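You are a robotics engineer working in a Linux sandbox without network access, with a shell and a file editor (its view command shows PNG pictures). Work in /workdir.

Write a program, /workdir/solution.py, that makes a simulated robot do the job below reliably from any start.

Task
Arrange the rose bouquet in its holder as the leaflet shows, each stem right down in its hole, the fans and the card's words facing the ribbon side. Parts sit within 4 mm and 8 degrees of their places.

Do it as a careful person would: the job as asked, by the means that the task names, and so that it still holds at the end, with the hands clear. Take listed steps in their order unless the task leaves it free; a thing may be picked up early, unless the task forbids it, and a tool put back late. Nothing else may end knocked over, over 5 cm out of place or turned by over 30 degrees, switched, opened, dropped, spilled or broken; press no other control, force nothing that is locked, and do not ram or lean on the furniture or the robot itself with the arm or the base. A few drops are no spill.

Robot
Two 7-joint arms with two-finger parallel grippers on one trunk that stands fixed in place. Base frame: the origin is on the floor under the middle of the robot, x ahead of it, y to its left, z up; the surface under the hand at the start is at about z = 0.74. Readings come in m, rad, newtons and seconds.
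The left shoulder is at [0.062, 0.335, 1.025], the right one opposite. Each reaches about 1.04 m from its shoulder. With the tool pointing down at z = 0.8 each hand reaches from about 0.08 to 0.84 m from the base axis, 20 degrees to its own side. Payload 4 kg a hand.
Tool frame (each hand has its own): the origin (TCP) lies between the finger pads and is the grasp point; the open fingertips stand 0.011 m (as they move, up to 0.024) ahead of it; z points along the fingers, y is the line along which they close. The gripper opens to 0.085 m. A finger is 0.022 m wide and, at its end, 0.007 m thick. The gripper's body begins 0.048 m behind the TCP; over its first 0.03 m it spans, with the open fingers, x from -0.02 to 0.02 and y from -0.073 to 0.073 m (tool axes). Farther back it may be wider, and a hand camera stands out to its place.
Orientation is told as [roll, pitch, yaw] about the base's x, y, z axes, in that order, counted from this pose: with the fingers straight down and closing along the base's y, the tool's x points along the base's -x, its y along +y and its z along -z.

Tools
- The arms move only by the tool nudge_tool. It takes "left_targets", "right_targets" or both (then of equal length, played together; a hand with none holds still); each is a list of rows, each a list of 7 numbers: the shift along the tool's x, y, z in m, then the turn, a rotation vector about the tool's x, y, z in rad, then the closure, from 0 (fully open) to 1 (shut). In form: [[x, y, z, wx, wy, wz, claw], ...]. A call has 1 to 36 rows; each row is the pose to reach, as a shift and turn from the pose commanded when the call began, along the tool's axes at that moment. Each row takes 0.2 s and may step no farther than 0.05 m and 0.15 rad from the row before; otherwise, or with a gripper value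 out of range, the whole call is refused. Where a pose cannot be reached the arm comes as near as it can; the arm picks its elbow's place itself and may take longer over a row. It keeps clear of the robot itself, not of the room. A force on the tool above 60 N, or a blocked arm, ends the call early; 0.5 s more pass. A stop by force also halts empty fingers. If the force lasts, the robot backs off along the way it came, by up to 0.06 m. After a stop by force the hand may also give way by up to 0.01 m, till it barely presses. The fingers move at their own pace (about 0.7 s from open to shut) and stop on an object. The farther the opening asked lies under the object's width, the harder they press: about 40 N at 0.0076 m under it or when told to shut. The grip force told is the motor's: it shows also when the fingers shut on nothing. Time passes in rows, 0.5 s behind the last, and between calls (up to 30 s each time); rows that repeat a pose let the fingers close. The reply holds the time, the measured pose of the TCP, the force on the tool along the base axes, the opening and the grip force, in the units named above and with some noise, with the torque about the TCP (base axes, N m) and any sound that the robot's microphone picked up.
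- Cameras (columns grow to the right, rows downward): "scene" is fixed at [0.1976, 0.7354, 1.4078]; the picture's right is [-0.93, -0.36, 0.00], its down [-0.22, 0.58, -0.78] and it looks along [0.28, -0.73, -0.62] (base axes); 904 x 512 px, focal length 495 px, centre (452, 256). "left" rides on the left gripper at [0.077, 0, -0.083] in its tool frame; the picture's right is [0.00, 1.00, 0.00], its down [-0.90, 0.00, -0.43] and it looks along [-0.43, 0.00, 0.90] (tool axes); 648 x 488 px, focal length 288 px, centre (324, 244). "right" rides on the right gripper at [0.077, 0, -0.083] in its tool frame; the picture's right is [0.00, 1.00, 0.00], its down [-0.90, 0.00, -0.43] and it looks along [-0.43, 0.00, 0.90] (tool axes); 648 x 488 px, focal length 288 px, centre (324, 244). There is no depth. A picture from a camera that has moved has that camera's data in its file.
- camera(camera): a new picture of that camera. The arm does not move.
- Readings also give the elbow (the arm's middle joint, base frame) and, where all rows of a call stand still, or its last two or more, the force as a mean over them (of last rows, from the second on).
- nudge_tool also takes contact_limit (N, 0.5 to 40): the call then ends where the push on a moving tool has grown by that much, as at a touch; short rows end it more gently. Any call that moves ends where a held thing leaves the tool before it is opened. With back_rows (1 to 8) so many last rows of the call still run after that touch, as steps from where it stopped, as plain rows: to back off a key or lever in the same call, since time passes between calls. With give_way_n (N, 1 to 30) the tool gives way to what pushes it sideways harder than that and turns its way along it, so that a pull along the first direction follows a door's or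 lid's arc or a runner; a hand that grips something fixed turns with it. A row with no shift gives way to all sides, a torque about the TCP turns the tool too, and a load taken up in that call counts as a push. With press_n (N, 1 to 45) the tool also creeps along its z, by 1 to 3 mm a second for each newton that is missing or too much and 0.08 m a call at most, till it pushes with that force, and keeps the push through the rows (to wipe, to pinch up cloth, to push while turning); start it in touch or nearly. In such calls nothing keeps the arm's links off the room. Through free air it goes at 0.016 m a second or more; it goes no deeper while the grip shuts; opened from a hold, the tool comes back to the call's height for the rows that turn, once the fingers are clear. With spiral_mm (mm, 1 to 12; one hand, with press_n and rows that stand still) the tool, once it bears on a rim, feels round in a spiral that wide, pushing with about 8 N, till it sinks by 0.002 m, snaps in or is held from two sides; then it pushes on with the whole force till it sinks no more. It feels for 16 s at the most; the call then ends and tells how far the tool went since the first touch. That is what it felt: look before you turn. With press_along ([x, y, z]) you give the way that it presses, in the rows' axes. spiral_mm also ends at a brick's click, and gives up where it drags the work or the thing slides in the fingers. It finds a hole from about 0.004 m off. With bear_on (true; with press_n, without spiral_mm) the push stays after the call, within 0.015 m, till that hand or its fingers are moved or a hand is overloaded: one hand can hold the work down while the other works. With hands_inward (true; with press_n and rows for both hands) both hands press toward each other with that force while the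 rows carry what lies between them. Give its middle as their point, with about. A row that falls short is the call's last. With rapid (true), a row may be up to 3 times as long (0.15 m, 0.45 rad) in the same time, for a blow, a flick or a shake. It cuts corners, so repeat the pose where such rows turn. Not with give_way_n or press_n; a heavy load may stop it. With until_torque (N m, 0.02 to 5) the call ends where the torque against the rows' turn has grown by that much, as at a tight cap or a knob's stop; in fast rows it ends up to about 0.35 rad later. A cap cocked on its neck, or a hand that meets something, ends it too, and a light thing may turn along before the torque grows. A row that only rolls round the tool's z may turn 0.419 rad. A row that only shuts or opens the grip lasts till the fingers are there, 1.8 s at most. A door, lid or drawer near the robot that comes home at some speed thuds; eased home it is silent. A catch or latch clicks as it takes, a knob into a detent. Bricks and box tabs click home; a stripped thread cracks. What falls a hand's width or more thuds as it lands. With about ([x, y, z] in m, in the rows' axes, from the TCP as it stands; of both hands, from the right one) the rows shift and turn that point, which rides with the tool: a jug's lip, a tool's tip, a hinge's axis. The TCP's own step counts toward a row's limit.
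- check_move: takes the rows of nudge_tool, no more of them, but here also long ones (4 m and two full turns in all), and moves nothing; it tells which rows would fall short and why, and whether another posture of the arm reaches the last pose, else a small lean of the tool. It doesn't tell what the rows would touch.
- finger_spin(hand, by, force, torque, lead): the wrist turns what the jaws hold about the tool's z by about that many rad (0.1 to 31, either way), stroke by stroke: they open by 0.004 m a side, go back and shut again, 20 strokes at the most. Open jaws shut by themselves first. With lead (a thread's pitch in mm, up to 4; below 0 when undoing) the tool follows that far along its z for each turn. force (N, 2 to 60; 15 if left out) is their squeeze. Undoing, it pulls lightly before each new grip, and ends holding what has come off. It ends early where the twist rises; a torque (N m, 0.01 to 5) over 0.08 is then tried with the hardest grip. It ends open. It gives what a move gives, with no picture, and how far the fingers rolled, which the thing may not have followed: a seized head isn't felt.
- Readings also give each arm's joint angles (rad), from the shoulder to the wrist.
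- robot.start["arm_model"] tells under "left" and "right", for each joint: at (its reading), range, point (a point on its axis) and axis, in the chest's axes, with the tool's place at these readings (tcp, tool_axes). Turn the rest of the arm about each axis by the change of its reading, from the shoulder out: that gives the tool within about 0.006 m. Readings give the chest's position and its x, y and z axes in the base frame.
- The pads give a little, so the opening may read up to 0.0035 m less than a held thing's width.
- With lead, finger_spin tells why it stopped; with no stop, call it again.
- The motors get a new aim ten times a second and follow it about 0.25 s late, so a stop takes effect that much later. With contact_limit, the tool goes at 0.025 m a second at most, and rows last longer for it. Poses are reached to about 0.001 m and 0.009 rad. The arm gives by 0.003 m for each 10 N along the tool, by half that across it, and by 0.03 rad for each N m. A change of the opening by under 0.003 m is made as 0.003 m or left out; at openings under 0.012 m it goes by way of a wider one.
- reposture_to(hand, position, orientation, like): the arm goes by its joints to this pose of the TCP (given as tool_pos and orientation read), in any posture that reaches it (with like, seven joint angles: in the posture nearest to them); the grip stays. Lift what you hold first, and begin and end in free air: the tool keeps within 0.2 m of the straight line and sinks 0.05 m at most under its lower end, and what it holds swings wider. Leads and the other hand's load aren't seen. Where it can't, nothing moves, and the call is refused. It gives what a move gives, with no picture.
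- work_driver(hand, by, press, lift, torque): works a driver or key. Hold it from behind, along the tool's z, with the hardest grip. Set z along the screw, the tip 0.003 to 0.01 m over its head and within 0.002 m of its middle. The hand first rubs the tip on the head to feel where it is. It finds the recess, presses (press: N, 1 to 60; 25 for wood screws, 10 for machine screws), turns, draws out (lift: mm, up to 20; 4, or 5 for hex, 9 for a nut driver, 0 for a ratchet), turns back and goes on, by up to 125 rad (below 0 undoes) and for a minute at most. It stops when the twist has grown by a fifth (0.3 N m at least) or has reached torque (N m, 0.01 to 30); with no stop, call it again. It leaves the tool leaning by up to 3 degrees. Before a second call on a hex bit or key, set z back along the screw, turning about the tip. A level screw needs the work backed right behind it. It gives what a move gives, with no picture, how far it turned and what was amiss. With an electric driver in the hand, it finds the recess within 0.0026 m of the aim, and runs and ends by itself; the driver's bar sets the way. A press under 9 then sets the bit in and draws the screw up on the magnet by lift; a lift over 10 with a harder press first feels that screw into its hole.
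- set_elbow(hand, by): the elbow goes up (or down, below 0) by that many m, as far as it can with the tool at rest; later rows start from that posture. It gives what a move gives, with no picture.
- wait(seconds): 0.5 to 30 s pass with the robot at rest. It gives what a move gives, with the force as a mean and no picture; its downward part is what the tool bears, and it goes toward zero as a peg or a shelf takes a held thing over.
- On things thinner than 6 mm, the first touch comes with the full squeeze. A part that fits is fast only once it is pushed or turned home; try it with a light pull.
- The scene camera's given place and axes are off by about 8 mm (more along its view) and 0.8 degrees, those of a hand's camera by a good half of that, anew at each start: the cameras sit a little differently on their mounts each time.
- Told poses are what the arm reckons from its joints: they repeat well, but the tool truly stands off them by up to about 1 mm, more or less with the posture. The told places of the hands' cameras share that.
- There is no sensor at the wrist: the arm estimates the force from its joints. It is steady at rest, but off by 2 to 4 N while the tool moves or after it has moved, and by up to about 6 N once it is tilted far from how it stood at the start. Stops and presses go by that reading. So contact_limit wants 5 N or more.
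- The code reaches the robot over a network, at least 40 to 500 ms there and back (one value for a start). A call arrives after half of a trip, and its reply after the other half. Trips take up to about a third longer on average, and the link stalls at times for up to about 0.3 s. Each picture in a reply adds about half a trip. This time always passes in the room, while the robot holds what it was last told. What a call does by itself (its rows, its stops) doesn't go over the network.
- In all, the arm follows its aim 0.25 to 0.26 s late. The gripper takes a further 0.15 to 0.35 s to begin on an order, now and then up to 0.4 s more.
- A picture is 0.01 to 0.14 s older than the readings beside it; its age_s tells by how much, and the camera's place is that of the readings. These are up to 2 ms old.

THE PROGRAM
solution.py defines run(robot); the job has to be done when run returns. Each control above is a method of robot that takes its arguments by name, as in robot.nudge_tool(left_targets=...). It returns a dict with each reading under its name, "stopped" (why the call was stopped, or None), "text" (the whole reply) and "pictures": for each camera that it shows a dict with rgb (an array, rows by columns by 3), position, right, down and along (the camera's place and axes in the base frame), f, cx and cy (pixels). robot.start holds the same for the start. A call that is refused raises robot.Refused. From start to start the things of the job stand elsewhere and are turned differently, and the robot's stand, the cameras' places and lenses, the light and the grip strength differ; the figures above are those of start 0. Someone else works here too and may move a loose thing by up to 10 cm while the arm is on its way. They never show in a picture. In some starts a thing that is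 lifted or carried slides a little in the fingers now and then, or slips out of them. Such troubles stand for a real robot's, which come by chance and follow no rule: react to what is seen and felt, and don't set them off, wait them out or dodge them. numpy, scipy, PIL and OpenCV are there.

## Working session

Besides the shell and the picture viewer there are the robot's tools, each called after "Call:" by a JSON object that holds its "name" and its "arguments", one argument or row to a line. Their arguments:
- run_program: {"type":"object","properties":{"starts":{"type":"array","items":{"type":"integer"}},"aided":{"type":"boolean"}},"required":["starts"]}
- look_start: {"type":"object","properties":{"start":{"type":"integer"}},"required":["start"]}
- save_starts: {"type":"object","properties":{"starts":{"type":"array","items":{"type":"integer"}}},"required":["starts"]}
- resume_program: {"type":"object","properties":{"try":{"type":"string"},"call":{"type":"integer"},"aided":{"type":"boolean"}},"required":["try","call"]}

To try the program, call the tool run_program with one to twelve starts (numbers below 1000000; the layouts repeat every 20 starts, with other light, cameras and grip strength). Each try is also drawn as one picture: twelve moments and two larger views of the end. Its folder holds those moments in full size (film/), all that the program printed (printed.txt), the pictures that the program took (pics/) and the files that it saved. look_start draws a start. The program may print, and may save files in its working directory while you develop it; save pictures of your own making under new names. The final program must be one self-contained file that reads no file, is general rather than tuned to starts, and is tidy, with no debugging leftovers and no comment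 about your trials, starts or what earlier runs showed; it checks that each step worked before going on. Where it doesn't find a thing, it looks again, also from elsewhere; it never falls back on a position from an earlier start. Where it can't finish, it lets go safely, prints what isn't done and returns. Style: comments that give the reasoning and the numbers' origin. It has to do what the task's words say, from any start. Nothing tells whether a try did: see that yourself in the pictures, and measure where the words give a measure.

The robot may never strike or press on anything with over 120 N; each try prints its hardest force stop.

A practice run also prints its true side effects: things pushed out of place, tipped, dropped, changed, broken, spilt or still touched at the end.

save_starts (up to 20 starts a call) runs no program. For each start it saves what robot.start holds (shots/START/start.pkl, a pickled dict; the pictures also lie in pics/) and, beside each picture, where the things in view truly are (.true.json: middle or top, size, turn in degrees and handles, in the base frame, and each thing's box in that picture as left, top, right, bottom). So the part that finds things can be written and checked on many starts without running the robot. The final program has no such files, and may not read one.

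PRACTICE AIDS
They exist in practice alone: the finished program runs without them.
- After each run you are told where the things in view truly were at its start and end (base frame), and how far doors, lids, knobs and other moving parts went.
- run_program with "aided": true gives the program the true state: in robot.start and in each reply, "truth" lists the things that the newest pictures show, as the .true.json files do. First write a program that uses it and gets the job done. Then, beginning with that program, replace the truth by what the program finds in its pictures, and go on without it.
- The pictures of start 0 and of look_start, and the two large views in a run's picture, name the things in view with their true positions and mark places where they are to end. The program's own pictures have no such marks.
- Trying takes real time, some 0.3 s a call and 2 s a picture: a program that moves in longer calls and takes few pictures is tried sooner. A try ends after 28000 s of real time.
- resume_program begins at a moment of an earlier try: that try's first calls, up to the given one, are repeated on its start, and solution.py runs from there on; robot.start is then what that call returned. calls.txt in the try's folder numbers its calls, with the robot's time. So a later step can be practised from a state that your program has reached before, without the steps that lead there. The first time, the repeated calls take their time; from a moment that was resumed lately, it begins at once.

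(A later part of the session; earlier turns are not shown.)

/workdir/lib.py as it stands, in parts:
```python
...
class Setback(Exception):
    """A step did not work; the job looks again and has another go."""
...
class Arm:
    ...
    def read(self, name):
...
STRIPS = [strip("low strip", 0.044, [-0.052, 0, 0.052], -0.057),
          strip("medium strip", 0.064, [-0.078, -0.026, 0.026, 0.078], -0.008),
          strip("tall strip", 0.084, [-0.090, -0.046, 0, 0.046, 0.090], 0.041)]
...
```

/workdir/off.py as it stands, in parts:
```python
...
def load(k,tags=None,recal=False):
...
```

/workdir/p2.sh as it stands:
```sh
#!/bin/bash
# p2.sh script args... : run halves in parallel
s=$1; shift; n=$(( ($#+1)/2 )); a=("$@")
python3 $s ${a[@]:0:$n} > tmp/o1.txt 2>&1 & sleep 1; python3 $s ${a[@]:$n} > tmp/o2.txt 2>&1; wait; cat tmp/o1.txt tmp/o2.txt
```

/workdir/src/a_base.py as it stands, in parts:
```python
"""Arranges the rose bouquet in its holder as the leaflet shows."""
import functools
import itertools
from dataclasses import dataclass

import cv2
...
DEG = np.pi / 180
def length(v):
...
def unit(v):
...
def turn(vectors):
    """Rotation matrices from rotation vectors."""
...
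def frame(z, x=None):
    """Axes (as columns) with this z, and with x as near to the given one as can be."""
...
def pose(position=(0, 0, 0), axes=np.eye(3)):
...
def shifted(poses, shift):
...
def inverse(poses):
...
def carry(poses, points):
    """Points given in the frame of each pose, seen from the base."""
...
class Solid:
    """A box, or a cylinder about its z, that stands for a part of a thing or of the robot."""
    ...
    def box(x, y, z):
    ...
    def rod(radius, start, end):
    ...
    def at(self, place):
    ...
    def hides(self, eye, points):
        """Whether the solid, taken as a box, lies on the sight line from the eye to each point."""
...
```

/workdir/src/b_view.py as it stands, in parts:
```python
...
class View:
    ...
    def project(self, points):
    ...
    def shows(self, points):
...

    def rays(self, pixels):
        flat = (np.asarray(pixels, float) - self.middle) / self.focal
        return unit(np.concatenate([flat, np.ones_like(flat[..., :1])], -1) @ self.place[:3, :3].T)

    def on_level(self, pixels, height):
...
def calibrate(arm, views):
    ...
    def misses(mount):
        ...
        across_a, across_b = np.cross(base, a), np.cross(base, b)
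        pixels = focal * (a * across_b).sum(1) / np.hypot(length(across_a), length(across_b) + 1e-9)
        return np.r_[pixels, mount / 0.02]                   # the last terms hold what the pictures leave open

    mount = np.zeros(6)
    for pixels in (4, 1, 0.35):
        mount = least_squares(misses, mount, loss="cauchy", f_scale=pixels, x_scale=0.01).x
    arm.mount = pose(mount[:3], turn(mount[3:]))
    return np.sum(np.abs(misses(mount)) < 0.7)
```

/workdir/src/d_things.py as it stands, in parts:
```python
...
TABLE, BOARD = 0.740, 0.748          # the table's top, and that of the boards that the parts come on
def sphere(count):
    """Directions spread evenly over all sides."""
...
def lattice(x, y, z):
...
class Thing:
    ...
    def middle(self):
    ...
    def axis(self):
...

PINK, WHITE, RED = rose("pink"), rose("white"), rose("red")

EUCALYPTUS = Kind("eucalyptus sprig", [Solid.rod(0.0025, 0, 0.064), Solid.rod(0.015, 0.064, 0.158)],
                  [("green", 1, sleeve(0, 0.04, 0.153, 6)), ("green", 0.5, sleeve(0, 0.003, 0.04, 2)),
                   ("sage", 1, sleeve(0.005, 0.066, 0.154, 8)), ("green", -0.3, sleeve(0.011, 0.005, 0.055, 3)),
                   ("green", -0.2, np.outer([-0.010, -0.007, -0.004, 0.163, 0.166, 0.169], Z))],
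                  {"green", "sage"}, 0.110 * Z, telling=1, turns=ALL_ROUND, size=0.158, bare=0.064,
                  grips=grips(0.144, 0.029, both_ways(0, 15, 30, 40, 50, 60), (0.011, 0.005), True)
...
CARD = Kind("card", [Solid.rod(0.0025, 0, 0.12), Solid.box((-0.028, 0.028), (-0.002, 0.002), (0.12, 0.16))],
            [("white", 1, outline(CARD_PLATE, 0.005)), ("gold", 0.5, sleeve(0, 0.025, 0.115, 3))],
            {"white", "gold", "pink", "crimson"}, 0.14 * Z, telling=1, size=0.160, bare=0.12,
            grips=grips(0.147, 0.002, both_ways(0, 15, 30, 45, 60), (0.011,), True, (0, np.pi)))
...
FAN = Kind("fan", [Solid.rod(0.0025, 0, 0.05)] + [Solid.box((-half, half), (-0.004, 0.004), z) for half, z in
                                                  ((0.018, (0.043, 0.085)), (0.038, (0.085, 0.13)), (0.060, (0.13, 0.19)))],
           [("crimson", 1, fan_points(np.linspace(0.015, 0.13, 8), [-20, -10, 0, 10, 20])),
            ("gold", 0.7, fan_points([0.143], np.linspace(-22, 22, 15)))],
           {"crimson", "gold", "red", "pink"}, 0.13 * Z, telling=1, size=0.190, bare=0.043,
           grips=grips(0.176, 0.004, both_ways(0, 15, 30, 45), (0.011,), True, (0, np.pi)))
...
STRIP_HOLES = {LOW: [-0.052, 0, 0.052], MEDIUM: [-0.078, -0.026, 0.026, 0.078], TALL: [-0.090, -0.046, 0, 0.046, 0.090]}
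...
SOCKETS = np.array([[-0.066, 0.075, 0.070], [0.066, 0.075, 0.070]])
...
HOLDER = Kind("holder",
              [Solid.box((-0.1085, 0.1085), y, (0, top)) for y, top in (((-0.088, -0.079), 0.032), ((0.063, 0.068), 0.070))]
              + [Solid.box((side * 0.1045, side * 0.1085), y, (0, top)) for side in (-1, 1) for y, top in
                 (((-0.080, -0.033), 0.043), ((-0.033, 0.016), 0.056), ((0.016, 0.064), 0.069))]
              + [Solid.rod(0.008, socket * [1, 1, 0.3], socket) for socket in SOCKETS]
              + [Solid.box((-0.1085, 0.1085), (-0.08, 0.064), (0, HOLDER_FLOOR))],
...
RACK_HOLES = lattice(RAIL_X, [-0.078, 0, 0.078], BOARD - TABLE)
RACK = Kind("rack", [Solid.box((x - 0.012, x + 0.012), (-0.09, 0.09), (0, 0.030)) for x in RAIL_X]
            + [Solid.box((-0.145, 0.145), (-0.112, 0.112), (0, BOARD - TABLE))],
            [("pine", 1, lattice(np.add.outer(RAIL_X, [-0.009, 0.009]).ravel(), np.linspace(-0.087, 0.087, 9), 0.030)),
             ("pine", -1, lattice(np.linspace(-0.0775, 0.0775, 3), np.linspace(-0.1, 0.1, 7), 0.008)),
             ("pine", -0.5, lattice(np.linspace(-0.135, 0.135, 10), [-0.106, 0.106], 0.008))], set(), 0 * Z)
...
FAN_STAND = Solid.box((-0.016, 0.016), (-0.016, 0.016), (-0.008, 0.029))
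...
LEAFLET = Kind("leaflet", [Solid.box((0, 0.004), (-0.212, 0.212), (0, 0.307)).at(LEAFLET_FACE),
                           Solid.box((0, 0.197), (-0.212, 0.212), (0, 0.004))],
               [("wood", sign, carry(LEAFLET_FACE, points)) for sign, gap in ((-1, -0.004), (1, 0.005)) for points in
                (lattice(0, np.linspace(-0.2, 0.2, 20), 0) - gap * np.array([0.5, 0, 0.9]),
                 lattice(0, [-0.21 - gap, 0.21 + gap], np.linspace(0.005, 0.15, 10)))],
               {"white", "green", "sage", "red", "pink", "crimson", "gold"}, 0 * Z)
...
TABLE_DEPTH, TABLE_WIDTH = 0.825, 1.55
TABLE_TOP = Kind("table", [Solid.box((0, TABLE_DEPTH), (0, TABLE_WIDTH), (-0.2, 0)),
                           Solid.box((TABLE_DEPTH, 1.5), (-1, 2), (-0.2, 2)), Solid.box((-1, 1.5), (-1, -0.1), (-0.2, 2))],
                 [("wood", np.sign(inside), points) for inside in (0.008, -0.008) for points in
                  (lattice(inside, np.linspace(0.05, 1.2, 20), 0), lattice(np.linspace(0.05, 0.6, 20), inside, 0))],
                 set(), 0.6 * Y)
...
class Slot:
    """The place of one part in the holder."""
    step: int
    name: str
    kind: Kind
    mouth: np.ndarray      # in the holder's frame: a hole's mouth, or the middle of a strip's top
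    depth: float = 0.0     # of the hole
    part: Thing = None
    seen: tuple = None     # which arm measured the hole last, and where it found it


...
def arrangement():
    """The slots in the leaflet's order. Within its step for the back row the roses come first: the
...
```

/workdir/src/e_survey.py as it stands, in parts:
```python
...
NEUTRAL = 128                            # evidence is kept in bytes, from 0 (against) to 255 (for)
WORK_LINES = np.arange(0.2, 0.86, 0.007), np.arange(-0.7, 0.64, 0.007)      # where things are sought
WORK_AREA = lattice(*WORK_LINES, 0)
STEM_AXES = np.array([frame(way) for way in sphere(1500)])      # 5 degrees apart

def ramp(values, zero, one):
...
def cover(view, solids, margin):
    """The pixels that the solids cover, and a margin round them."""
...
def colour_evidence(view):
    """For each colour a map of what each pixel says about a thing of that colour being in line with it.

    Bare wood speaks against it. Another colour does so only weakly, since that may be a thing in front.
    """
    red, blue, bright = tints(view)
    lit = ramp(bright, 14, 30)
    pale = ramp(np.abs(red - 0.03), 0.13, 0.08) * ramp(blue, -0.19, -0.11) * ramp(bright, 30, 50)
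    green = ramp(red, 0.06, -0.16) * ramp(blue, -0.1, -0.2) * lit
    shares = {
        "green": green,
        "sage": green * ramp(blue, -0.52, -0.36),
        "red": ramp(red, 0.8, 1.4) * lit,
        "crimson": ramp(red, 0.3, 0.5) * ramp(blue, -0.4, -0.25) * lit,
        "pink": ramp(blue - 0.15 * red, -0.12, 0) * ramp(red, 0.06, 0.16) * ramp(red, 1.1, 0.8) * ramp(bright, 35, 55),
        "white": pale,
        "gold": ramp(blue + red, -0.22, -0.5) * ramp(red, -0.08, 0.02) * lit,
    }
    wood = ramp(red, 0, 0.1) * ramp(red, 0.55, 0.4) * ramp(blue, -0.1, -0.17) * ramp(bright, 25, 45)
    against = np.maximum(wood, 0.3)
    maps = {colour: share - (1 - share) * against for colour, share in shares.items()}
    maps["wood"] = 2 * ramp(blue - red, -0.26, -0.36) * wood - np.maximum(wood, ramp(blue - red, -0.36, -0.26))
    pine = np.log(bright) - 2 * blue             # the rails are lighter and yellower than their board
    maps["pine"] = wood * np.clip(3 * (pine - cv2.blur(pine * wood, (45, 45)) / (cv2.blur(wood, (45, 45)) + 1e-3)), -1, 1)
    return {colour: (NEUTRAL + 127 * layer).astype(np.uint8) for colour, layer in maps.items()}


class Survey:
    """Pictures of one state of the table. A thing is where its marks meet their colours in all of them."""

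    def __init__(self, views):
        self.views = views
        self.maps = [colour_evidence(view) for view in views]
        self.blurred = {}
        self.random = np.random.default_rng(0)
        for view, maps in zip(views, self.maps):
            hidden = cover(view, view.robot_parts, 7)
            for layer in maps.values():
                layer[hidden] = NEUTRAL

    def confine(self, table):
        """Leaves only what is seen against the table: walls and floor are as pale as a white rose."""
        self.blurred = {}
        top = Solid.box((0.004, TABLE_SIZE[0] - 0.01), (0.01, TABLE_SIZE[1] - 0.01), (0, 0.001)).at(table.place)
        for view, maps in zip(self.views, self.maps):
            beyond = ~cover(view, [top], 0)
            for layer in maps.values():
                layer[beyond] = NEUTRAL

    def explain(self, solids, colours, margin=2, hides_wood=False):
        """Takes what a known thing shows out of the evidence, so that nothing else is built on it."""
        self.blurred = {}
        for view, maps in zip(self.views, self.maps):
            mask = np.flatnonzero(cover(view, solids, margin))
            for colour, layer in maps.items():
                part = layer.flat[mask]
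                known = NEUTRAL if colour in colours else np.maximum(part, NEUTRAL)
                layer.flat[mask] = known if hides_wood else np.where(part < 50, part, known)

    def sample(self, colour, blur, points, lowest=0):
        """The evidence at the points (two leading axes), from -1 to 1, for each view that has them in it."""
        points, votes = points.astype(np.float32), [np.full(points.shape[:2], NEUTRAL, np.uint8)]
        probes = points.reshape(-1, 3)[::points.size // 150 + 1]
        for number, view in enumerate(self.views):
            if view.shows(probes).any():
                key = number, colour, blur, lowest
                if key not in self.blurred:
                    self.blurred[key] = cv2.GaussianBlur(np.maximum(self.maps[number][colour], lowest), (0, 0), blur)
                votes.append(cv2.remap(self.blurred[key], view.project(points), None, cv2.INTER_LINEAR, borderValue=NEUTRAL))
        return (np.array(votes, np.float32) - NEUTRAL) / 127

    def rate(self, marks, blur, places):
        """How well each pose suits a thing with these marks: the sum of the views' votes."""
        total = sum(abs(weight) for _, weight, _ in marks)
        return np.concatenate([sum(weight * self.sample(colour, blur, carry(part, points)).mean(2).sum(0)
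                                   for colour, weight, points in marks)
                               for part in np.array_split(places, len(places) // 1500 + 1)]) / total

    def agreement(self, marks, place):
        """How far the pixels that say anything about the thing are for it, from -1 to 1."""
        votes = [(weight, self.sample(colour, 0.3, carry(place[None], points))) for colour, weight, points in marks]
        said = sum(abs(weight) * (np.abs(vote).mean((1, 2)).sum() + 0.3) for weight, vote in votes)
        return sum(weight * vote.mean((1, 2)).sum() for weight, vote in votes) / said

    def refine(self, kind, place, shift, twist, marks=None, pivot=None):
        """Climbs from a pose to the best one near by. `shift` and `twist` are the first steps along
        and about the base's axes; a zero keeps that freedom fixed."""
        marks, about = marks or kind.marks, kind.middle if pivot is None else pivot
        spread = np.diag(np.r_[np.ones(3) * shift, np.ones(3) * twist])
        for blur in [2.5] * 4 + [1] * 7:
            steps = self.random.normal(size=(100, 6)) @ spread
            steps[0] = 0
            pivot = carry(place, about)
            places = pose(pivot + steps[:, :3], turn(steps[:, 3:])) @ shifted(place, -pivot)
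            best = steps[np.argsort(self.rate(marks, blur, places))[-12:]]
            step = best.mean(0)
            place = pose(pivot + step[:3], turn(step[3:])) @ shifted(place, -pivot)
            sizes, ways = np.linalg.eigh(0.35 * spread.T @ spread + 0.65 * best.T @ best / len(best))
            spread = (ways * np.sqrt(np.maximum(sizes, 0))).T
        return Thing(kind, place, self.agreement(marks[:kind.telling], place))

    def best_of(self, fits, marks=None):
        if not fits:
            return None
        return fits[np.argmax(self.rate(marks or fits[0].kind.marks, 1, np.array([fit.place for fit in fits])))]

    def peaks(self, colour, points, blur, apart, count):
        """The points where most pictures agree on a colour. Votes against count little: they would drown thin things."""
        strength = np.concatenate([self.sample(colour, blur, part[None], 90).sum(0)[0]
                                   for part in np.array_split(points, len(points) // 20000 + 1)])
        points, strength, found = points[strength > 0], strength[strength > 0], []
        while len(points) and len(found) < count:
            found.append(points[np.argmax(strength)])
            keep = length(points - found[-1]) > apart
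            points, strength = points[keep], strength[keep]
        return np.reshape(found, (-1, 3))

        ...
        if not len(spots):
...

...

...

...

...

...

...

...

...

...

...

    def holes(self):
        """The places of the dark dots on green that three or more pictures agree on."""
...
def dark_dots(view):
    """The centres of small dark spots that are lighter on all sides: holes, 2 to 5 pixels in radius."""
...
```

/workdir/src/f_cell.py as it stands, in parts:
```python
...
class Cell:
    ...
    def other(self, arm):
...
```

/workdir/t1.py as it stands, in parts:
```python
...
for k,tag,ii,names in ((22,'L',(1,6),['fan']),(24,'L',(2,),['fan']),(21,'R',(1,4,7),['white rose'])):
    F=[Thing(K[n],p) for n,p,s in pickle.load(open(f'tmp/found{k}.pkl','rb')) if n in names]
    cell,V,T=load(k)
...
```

```bash
cd /workdir && python3 - <<'E'
s=open('src/e_survey.py').read()
head=s[:s.index('class Survey:')]
tail=s[s.index('    def holes(self):'):]
head=head.replace("WORK_LINES = np.arange(0.2, 0.86, 0.007), np.arange(-0.7, 0.64, 0.007)      # where things are sought\nWORK_AREA = lattice(*WORK_LINES, 0)\n","SURE = 0.35                              # things that are there score 0.5 and more, look-alikes under 0.2\n")
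head=head.replace('''    return {colour: (NEUTRAL + 127 * layer).astype(np.uint8) for colour, layer in maps.items()}
''','''    hidden = cover(view, view.robot_parts, 7)
    return {colour: (NEUTRAL + 127 * layer * ~hidden).astype(np.uint8) for colour, layer in maps.items()}


def change_evidence(views):
    """For pictures from a camera that stood still: maps of what is in one of them and not in most others."""
    logs = np.log(np.array([cv2.GaussianBlur(view.rgb, (0, 0), 0.6) for view in views], np.float32) + 12)
    changes = logs - np.median(logs, 0)
    changes -= np.median(changes[:, ::8, ::8], (1, 2), keepdims=True)      # the exposure may differ
    return [{"change": (255 * ramp(length(change), 0.1, 0.45)).astype(np.uint8)} for change in changes]
''')
mid='''class Survey:
    """Pictures of one state of the table. A thing is where its marks meet their colours in all of them."""

    def __init__(self, views, maps=None):
        self.views = views
        self.maps = maps or [colour_evidence(view) for view in views]
        self.blurred = {}
        self.random = np.random.default_rng(0)

    def of(self, thing, solids):
        """The part of the survey that has a free sight of the thing past these solids."""
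        chosen = [n for n, view in enumerate(self.views) if view.sees(thing.middle, solids)
                  and (thing.kind not in (CARD, FAN) or abs(unit(view.eye - thing.middle) @ thing.place[:3, 1]) > 0.15)]
        return Survey([self.views[n] for n in chosen], [self.maps[n] for n in chosen])

    def confine(self, table):
        """Leaves only what is seen against the table: walls and floor are as pale as a white rose."""
        top = Solid.box((0.004, TABLE_DEPTH - 0.01), (0.01, TABLE_WIDTH - 0.01), (0, 0.001)).at(table.place)
        self.blurred = {}
        for view, maps in zip(self.views, self.maps):
            beyond = ~cover(view, [top], 0)
            for layer in maps.values():
                layer[beyond] = NEUTRAL

    def explain(self, solids, colours, margin=2, hides_wood=False):
        """Takes what a known thing shows out of the evidence, so that nothing else is built on it."""
        self.blurred = {}
        for view, maps in zip(self.views, self.maps):
            mask = np.flatnonzero(cover(view, solids, margin))
            for colour, layer in maps.items():
                part = layer.ravel()[mask]
                known = NEUTRAL if colour in colours else np.maximum(part, NEUTRAL)
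                layer.ravel()[mask] = known if hides_wood else np.where(part < 50, part, known)

    def sample(self, colour, blur, points, lowest=0):
        """The evidence at the points (two leading axes), from -1 to 1, for each view that has them in it."""
        points, votes = points.astype(np.float32), [np.full(points.shape[:2], NEUTRAL, np.uint8)]
        probes = points.reshape(-1, 3)[::points.size // 300 + 1]
        for number, view in enumerate(self.views):
            if view.shows(probes).any():
                key = number, colour, blur, lowest
                if key not in self.blurred:
                    self.blurred[key] = cv2.GaussianBlur(np.maximum(self.maps[number][colour], lowest), (0, 0), blur)
                votes.append(cv2.remap(self.blurred[key], view.project(points), None, cv2.INTER_LINEAR, borderValue=NEUTRAL))
        return (np.array(votes, np.float32) - NEUTRAL) / 127

    def rate(self, marks, blur, places):
        """How well each pose suits a thing with these marks: the sum of the views' votes."""
        total = sum(abs(weight) for _, weight, _ in marks)
        return np.concatenate([sum(weight * self.sample(colour, blur, carry(part, points)).mean(2).sum(0)
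                                   for colour, weight, points in marks)
                               for part in np.array_split(places, len(places) // 1500 + 1)]) / total

    def agreement(self, marks, place):
        """How far the pixels that say anything about the thing are for it, from -1 to 1."""
        votes = [(weight, self.sample(colour, 0.3, carry(place[None], points))) for colour, weight, points in marks]
        said = sum(abs(weight) * (np.abs(vote).mean((1, 2)).sum() + 0.3) for weight, vote in votes)
        return float(sum(weight * vote.mean((1, 2)).sum() for weight, vote in votes) / said)

    def refine(self, kind, place, shift, twist, marks=None, about=None):
        """Climbs from a pose to the best one near by. `shift` and `twist` are the first steps along
        and about the base's axes; a zero keeps that freedom fixed."""
        marks, about = marks or kind.marks, kind.middle if about is None else about
        spread = np.diag(np.r_[np.ones(3) * shift, np.ones(3) * twist])
        for blur in [2.5] * 4 + [1] * 7:
            steps = self.random.normal(size=(100, 6)) @ spread
            steps[0] = 0
            pivot = carry(place, about)
            places = pose(pivot + steps[:, :3], turn(steps[:, 3:])) @ shifted(place, -pivot)
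            best = steps[np.argsort(self.rate(marks, blur, places))[-12:]]
            step = best.mean(0)
            place = pose(pivot + step[:3], turn(step[3:])) @ shifted(place, -pivot)
            sizes, ways = np.linalg.eigh(0.35 * spread.T @ spread + 0.65 * best.T @ best / len(best))
            spread = (ways * np.sqrt(np.maximum(sizes, 0))).T
        return Thing(kind, place, self.agreement(marks[:kind.telling], place))

    def best_of(self, fits, marks=None):
        if not fits:
            return None
        return fits[np.argmax(self.rate(marks or fits[0].kind.marks, 1, np.array([fit.place for fit in fits])))]

    def peaks(self, colour, heights, blur, apart, count):
        """The points within the arms' reach where most pictures agree on a colour. Votes against
        count little here: they would drown thin things."""
        points = lattice(np.arange(0.2, 0.88, 0.007), np.arange(-0.8, 0.72, 0.007), heights)
        strength = np.concatenate([self.sample(colour, blur, part[None], 90).sum(0)[0]
                                   for part in np.array_split(points, len(points) // 20000 + 1)])
        points, strength, found = points[strength > 0], strength[strength > 0], []
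        while len(points) and len(found) < count:
            found.append(points[np.argmax(strength)])
            keep = length(points - found[-1]) > apart
            points, strength = points[keep], strength[keep]
        return np.reshape(found, (-1, 3))

    def find_level(self, kind, spots, yaws, blur):
        """The best fit of a thing that stands level, from a search over these spots and turns."""
        if not len(spots):
            return None
        places = pose(spots[:, None], turn(np.outer(yaws, Z))).reshape(-1, 4, 4)
        coarse = [(colour, weight, points[::len(points) // 20 + 1]) for colour, weight, points in kind.marks]
        ratings, fits = self.rate(coarse, blur, places), []
        for _ in range(4):
            best = places[np.argmax(ratings)]
            fits.append(self.refine(kind, best, [0.006, 0.006, 0], [0, 0, 0.05]))
            ratings[(length(places[:, :3, 3] - best[:3, 3]) < 0.03) & (places[:, :3, 0] @ best[:3, 0] > 0.9)] = -np.inf
        return self.best_of(fits)

    def stood(self, thing, holes):
        """The thing fitted anew with its tip in the hole under it, or None if it can't be standing in one."""
        gaps = length(holes + thing.kind.middle - thing.middle)
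        if gaps.min() > 0.022:
            return None
        place = pose(holes[np.argmin(gaps)], frame(Z, thing.place[:3, 0]))
        return replace(self.refine(thing.kind, place, 0, [0.03, 0.03, 0.05], about=0 * Z), standing=True)

    def directions(self, thing, marks, heads=()):
        """Poses of a flower round its middle, and their ratings. Its stem can't run into the table
        or through one of the other heads."""
        places = pose(thing.middle - STEM_AXES @ thing.kind.middle, STEM_AXES)
        ratings = self.rate(marks, 1.5, places) - 20 * (places[:, 2, 3] < TABLE - 0.006)
        for head in heads:
            ratings -= 5 * (length(carry(places, np.outer([0.02, 0.04, 0.06], Z)) - head).min(1) < 0.016)
        return places, ratings

    def slide(self, thing):
        """The best pose along the thing's own axis, with either end first."""
        flips = [thing.place, thing.place @ pose(thing.kind.size * Z, turn(np.pi * X))]
        places = np.vstack([flip @ pose(np.outer(np.arange(-0.09, 0.09, 0.003), Z)) for flip in flips])
        return places[np.argmax(self.rate(thing.kind.marks, 1.5, places))]

    def refit(self, thing, heads=()):
        """A part that is known roughly, fitted anew."""
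        kind = thing.kind
        if thing.standing:
            return self.stood(replace(thing, place=pose(thing.place[:3, 3], frame(Z, thing.place[:3, 0]))), thing.place[None, :3, 3])
        fits = [self.refine(kind, thing.place, 0.003, 0.04)]
        if kind in ROSES:
            places, ratings = self.directions(fits[0], kind.marks[1:], heads)
            fits.append(self.refine(kind, places[np.argmax(ratings)], 0.001, 0.03))
        elif kind is EUCALYPTUS:
            fits.append(self.refine(kind, self.slide(fits[0]), 0.002, 0.02))
        return self.best_of(fits)

    # ---- the single things; each finder returns its best guess, and the score tells how good it is

    def find_table(self):
        spots = lattice(np.arange(0.1, 0.42, 0.01), np.arange(-1, -0.55, 0.01), TABLE)
        return self.find_level(TABLE_TOP, spots, np.arange(-6, 7, 2) * DEG, 4)

    def find_leaflet(self):
        spots = lattice(np.arange(0.45, 0.9, 0.012), np.arange(-0.3, 0.3, 0.03), TABLE)
        return self.find_level(LEAFLET, spots, np.arange(-40, 41, 4) * DEG, 4)

    def find_rack(self):
        spots = lattice(np.arange(0.3, 0.7, 0.009), np.arange(-0.52, -0.05, 0.02), TABLE)
        return self.find_level(RACK, spots, np.arange(-24, 25, 4) * DEG, 3)

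    def find_holder(self):
        spots = self.peaks("crimson", TABLE + 0.02, 22, 0.03, 10)
        spots = (spots[:, None] * [1, 1, 0] + lattice([-0.01, 0.01], [-0.01, 0.01], TABLE)).reshape(-1, 3)
        return self.find_level(HOLDER, spots, np.arange(0, 360, 6) * DEG, 4)

    def find_card(self, holes):
        places = pose(holes[:, None], turn(np.outer(np.arange(-180, 0, 8) * DEG, Z)))
        ratings = np.array([self.rate(CARD.marks, 3, row) for row in places])
        return self.best_of([self.stood(Thing(CARD, places[n, np.argmax(ratings[n])]), holes)
                             for n in np.argsort(ratings.max(1))[-5:]])

    def find_fan(self):
        """Both sides of a fan look alike; the one toward the robot is taken as its front."""
        spots = self.peaks("crimson", BOARD + FAN.middle[2], 3, 0.009, 200)
        found = self.find_level(FAN, spots - FAN.middle, np.arange(-180, 0, 10) * DEG, 2.5)
        return found and replace(self.refine(FAN, found.place, [0.002, 0.002, 0], 0.03), standing=True)

    def find_heads(self, kind, count, holes):
        """Rose heads of a colour. Each one is taken out of the evidence before the next is sought."""
        colour = kind.marks[0][0]
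        ball = [(colour, 1, sphere(40) * 0.0165 + kind.middle), (colour, 0.3, sphere(8) * 0.007 + kind.middle)]
        spots = self.peaks(colour, np.arange(0.758, 0.92, 0.009), 5, 0.014, 12 * count)
        places, heads = pose(spots - kind.middle), []
        for _ in range(min(count, len(spots))):
            best = places[np.argsort(self.rate(ball, 1, places))[-2:]]
            head = self.best_of([self.refine(kind, place, 0.004, 0, ball) for place in best], ball)
            if head.score > SURE and head.middle[2] > TABLE + 0.008:
                heads.append(self.stood(head, holes) or head)
                # Where the light is strong, a pink head looks white.
                self.explain([Solid.rod(0.0195, 0.078, 0.110).at(head.place)], {colour, "white"}, 0)
        return heads

    def find_stems(self, heads):
        """Gives each head its stem. The clearest stem is settled first and is then no other's."""
        roses, middles = [], np.array([head.middle for head in heads])
        while heads:
            guesses = [self.directions(head, head.kind.marks[1:], middles[length(middles - head.middle) > 0]) for head in heads]
            best = int(np.argmax([ratings.max() for _, ratings in guesses]))
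            head, (places, ratings) = heads[best], guesses[best]
            roses.append(replace(head, place=self.refine(head.kind, places[np.argmax(ratings)], 0, 0.03, head.kind.marks[1:]).place))
            self.explain(roses[-1].solids()[:2], {"green", "sage"}, 0)
            heads = heads[:best] + heads[best + 1:]
        return roses

    def find_sprig(self, holes):
        fits = []
        for spot in self.peaks("sage", np.arange(0.755, 0.95, 0.009), 3, 0.025, 4):
            places, ratings = self.directions(Thing(EUCALYPTUS, pose(spot - EUCALYPTUS.middle)), EUCALYPTUS.marks)
            fits.append(self.refit(Thing(EUCALYPTUS, places[np.argmax(ratings)])))
        found = self.best_of(fits)
        if found and abs(found.axis[2]) > 0.95:       # it can be upright only in a hole
            return self.stood(Thing(EUCALYPTUS, pose([*found.middle[:2], BOARD])), holes) or found
        return found

    def find_strip(self, kind, holes):
        """A strip by its row of holes, whose spacing tells it from the others."""
        own, best, found = np.outer(STRIP_HOLES[kind], X), 1.5, None
        for (a, b), (first, second) in itertools.product(itertools.combinations(holes, 2), itertools.combinations(own, 2)):
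            if abs(length(second - first) - length(b - a)) < 0.002:
                along = unit(b - a)
                place = pose(a - along * first[0], frame(Z - along * along[2], along))
                gaps = length(carry(place, own)[:, None] - holes).min(1)
                # A part of a longer row has holes where this strip would have none.
                on_it = (np.abs(carry(inverse(place), holes)) < [0.1, 0.005, 0.005]).all(1).sum()
                merit = np.sum(np.maximum(1 - (gaps / 0.004) ** 2, 0)) - (on_it - np.sum(gaps < 0.004))
                score = self.agreement(kind.marks, place)
                merit += 3 * score - 2 - 30 * max(abs(place[2, 3] - kind.size - BOARD) - 0.01, 0)
                if merit > best:
                    best, found = merit, Thing(kind, place, score)
        return found

'''
open('src/e_survey.py','w').write(head+mid+tail)
s=open('src/b_view.py').read()
s=s.replace('''    def rays(self, pixels):''','''    def sees(self, point, solids):
        return self.shows(point) and not any(solid.hides(self.eye, point) for solid in self.robot_parts + solids)

    def rays(self, pixels):''')
s=s.replace('''    return np.sum(np.abs(misses(mount)) < 0.7)
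''','')
open('src/b_view.py','w').write(s)
s=open('src/d_things.py').read()
s=s.replace('PINK, WHITE, RED = rose("pink"), rose("white"), rose("red")','RED, PINK, WHITE = ROSES = rose("red"), rose("pink"), rose("white")')
s=s.replace("    seen: tuple = None     # which arm measured the hole last, and where it found it\n","")
open('src/d_things.py','w').write(s)
s=open('src/a_base.py').read()
s=s.replace("import dataclass\n","import dataclass, replace\n")
open('src/a_base.py','w').write(s)
E
cat > src/f_scene.py <<'E'


# ----------------------------------------------------------------------------------------------
# What is known to be where
# ----------------------------------------------------------------------------------------------

SHOULDERS = Solid.box((-0.3, 0.14), (-0.42, 0.42), (0.5, 1.1))
# Until the table has been seen, all of it is taken as occupied up to the height of the fans, and
# its far side up to that of the leaflet; beyond that come the walls.
UNSEEN = [Solid.box((0.15, 1.5), (-1.5, 1.5), (0.5, TABLE)), Solid.box((0.2, 1.1), (-0.7, 0.7), (TABLE, 0.97)),
          Solid.box((0.7, 1.1), (-0.7, 0.7), (TABLE, 1.02)), Solid.box((1.02, 1.5), (-1.5, 1.5), (0.5, 2.5)),
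          Solid.box((-0.5, 1.5), (-1.5, -0.82), (0.5, 2.5))]


class Scene:
    def __init__(self):
        self.table = self.leaflet = self.rack = self.holder = None
        self.slots = arrangement()
        self.loose = []        # the parts that are neither in their slots nor in a hand
        self.stands = []

    def parts(self):
        return self.loose + [slot.part for slot in self.slots if slot.part]

    def open_slots(self):
        return [slot for slot in self.slots if not slot.part]

    def solids(self, without=None):
        if not self.holder:
            return [SHOULDERS] + UNSEEN
        things = [self.table, self.leaflet, self.rack, self.holder] + self.parts()
        return [SHOULDERS] + self.stands + [solid for thing in things if thing is not without for solid in thing.solids()]

    def goal(self, slot):
        """The pose of the slot's part when it is right down."""
        return self.holder.place @ pose(slot.mouth - slot.depth * Z)

    def heads(self, without=None):
        return [part.middle for part in self.loose if part.kind in ROSES and part is not without]

    def find_furniture(self, views):
        survey = Survey(views)
        table = survey.find_table()
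        survey.confine(table)
        leaflet = survey.find_leaflet()
        survey.explain(leaflet.solids(), LEAFLET.colours, 3, True)
        rack, holder = survey.find_rack(), survey.find_holder()
        for kind, thing in zip((TABLE_TOP, LEAFLET, RACK, HOLDER), (table, leaflet, rack, holder)):
            if not thing or thing.score < 0.2:
                raise Setback(f"the {kind.name} is not to be seen")
        self.table, self.leaflet, self.rack, self.holder = table, leaflet, rack, holder

    def survey(self, views):
        survey = Survey(views)
        survey.confine(self.table)
        survey.explain(self.leaflet.solids(), LEAFLET.colours, 3, True)
        return survey

    # ---- the holder

    def put_holder(self, place):
        for slot in self.slots:
            if slot.part:
                slot.part.place = place @ inverse(self.holder.place) @ slot.part.place
        self.holder.place = place

    def holder_looks(self):
        """The holder with the strips that are in it, as one thing."""
        strips = [slot for slot in self.slots if slot.part and slot.kind in STRIPS]
        return replace(HOLDER, marks=HOLDER.marks + [("green", 0.5, slot.mouth + lattice(np.linspace(-0.1, 0.1, 9), [-0.019, 0.019], 0))
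                                                     for slot in strips])

    def follow_holder(self, survey):
        """Looks whether the holder fits the pictures much better somewhere else, and returns whether it does."""
        looks, place = self.holder_looks(), self.holder.place
        steps, yaw = np.arange(-0.12, 0.125, 0.012), np.arctan2(place[1, 0], place[0, 0])
        here = survey.refine(looks, place, [0.002, 0.002, 0], [0, 0, 0.01])
        if here.score > 0.25 and length(here.middle - self.holder.middle) < 0.006:
            return False
        found = survey.find_level(looks, place[:3, 3] + lattice(steps, steps, 0), yaw + np.arange(-42, 43, 6) * DEG, 4)
        moved = found.score > max(0.15, survey.agreement(looks.marks, place) + 0.15) and \
            length(carry(found.place, SOCKETS) - carry(place, SOCKETS)).max() > 0.006
        if moved:
            self.put_holder(found.place)
        return moved

    def measure_holes(self, survey):
        """Sets the holder by its sockets, and each open hole by its dark dot. Returns the slots that were seen."""
        self.put_holder(survey.refine(self.holder_looks(), self.holder.place, [0.002, 0.002, 0], [0, 0, 0.01]).place)
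        dots, found = [dark_dots(view) for view in survey.views], {}
        for slot in self.open_slots():
            mouth = carry(self.holder.place, slot.mouth)
            spots = [view.on_level(pixels, mouth[2]) for view, pixels in zip(survey.views, dots) if len(pixels)]
            spots = np.reshape([some[np.argmin(length(some - mouth))] for some in spots], (-1, 3))
            spots = spots[length(spots - mouth) < 0.006]
            if slot.depth and len(spots):
                agreeing = length(spots - np.median(spots, 0)) < 0.0015
                if agreeing.any():
                    found[slot] = spots[agreeing].mean(0)
        sockets = [spot for slot, spot in found.items() if slot.kind is FAN]
        if len(sockets) == 2:
            axes = frame(Z, sockets[1] - sockets[0])
            self.put_holder(pose(np.mean(sockets, 0) - axes @ SOCKETS.mean(0), axes))
        for slot, spot in found.items():
            slot.mouth = carry(inverse(self.holder.place), spot)
        return list(found)

    def check_slot(self, survey, slot, seen):
        """Whether the slot's part is to be seen in its place, or None if it is hidden."""
        part = slot.part
        if part.kind in STRIPS:
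            holes = [other for other in self.slots if other.depth and abs(other.mouth[2] - slot.mouth[2]) < 0.001
                     and other.kind is not FAN]
            return any(hole.part for hole in holes) or sum(hole in seen for hole in holes) >= 2
        own = survey.of(part, self.solids(part))
        if not own.views:
            return None
        fit = own.refit(part)
        if fit.score < 0.1 or fit.axis[2] < np.cos(12 * DEG):
            return False
        part.place = fit.place
        return True

    # ---- the loose parts

    def take_stock(self, survey, wanted, in_hand=()):
        """Fits the wanted ones of the loose parts anew, and seeks all that are missing or in doubt."""
        holes = survey.holes() if any(slot.kind in STRIPS for slot in self.open_slots()) else None
        survey.explain(self.holder.solids()[:-1 if self.slots[2].part else None], HOLDER.colours)
        for slot in self.slots:
            if slot.part:
                survey.explain(slot.part.solids(), slot.kind.colours, 1)
        for part in wanted:
            own = survey.of(part, self.solids(part))
            if part.kind in STRIPS:
                part.score = 0
            elif len(own.views) > 1:
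                fit = own.refit(part, self.heads(part))
                part.place, part.score = fit.place if fit.score > SURE else part.place, fit.score
        missing = collections.Counter(slot.kind for slot in self.open_slots())
        missing.subtract([part.kind for part in self.loose if part.score > SURE] + list(in_hand))
        if max(missing.values(), default=0) > 0:
            for part in self.loose:
                if part.score > SURE:
                    survey.explain(part.solids(), part.kind.colours, 0)
            self.seek(survey, missing, holes)

    def seek(self, survey, missing, foam_holes):
        """The large things come first, since they could pass for the small ones and not the other way round."""
        rack_holes = carry(self.rack.place, RACK_HOLES)

        def add(part):
            doubted = [old for old in self.loose if old.kind is part.kind and old.score <= SURE]
            if doubted:
                self.loose.remove(min(doubted, key=lambda old: length(old.middle - part.middle)))
            self.loose.append(part)

        def take(part):
            own = part and survey.of(part, [])
            if part and len(own.views) > 1:
                part.score = own.agreement(part.kind.marks[:1], part.place)
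                if part.score > SURE:
                    add(part)
                    survey.explain(part.solids(), part.kind.colours, 0 if part.kind is EUCALYPTUS else 2)
                    if part.kind is FAN:
                        self.stands.append(FAN_STAND.at(part.place))

        for kind in STRIPS:
            if missing[kind] > 0:
                take(survey.find_strip(kind, foam_holes))
        for _ in range(missing[FAN]):
            take(survey.find_fan())
        if missing[CARD] > 0:
            take(survey.find_card(rack_holes))
        heads = [head for kind in ROSES if missing[kind] > 0 for head in survey.find_heads(kind, missing[kind], rack_holes)]
        standing = [head for head in heads if head.standing]
        survey.explain([solid for rose in standing for solid in rose.solids()], {"green", "sage"}, 0)
        for _ in range(missing[EUCALYPTUS]):
            take(survey.find_sprig(rack_holes))
        for rose in standing + survey.find_stems([head for head in heads if not head.standing]):
            add(rose)
E
git init -q 2>/dev/null; mv src/f_cell.py src/g_cell.py; sed -i 's/^import functools$/import collections/' src/a_base.py
cat > t2.py <<'E'
from off import *
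ks=[int(a) for a in sys.argv[1:]]
for k in ks:
    cell,V,T=load(k); t0=time.process_time()
    views=V['R']+V['L']; sc=Scene(); sc.find_furniture(views); sc.take_stock(sc.survey(views),[])
    out=[]
    for t in [sc.holder]+sc.loose:
        nm=t.kind.name.split(); key={'holder':'holder','rose':'rose','strip':nm[0],'card':'card','sprig':'euc','fan':'fan'}[nm[-1]]
        c=carry(t.place,{'holder':0.035}.get(key,-t.kind.size/2 if nm[-1]=='strip' else t.kind.size/2)*Z)
        tr=min([x for x in T if key in x['name']],key=lambda x:length(c-x['centre']),default=None)
        if tr is None or key=='fan': 
            if t.score<0.6: out.append(f'{key} {t.score:.2f}')
            continue
        e=length(c-tr['centre'])*1000; dt=np.arccos(min(1,t.axis[2]))/DEG-tr['tilt']
        if e>4 or abs(dt)>5 or t.score<0.5: out.append(f"{'**' if e>6 or abs(dt)>8 else ''}{nm[0][:3]}{tr['tilt']}:{e:.1f}/{dt:.0f}/{t.score:.2f}")
    miss=collections.Counter(s.kind.name for s in sc.slots); miss.subtract(t.kind.name for t in sc.loose)
    print(k,' '.join(out),'MISSING' if +miss else '',dict(+miss),round(time.process_time()-t0))
    pickle.dump([(t.kind.name,t.place,t.score,t.standing) for t in [sc.table,sc.leaflet,sc.rack,sc.holder]+sc.loose],open(f'tmp/found{k}.pkl','wb'))
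E
./p2.sh t2.py 20 21 22 23 24 25 26 27 28 29 10 11 12 13 14 15 16 17 18 19
```

```text
20  MISSING {'white rose': 1} 12
21 whi87:5.1/-4/0.97  {} 12
22 euc113:4.1/1/0.92 MISSING {'fan': 1} 12
23 hol0:0.5/0/0.43  {} 11
24   {} 12
25 pin2:4.7/8/0.88 whi2:5.1/4/0.80 whi2:5.0/7/0.73 **whi2:3.4/10/0.71  {} 13
26 **euc92:6.9/2/0.92 euc92:5.0/-3/0.92 whi89:4.7/-7/0.95 whi88:4.7/-5/0.94  {} 12
27 hol0:1.2/0/0.47 **red170:8.0/-1/0.48 red105:4.3/-1/0.73  {} 12
28 **red148:9.5/-0/0.60  {} 13
29 **low10:3.3/-8/0.82 euc92:5.9/1/0.93  {} 13
10 euc92:4.4/-0/0.96  {} 10
11 euc92:5.7/1/0.94 euc92:4.6/1/0.87 **red88:13.7/-12/0.96  {} 11
12  MISSING {'fan': 1} 10
13 euc79:5.9/1/0.90 whi89:4.6/-2/0.89  {} 9
14 euc92:5.8/2/0.82  {} 10
15 **euc92:6.8/3/0.79  {} 10
16   {} 10
17 **euc75:11.2/26/0.81 MISSING {'red rose': 1, 'eucalyptus sprig': 1} 9
18 **red3:53.2/107/0.67 MISSING {'red rose': 1} 10
19 hol0:2.5/0/0.39 **low0:6.7/0/0.91 **med0:6.7/0/0.90 **tal0:6.9/0/0.93 **euc2:195.7/85/0.81 **whi89:6.5/1/0.94 pin84:4.7/1/0.73 **whi101:20.8/-21/0.97  {} 10
```

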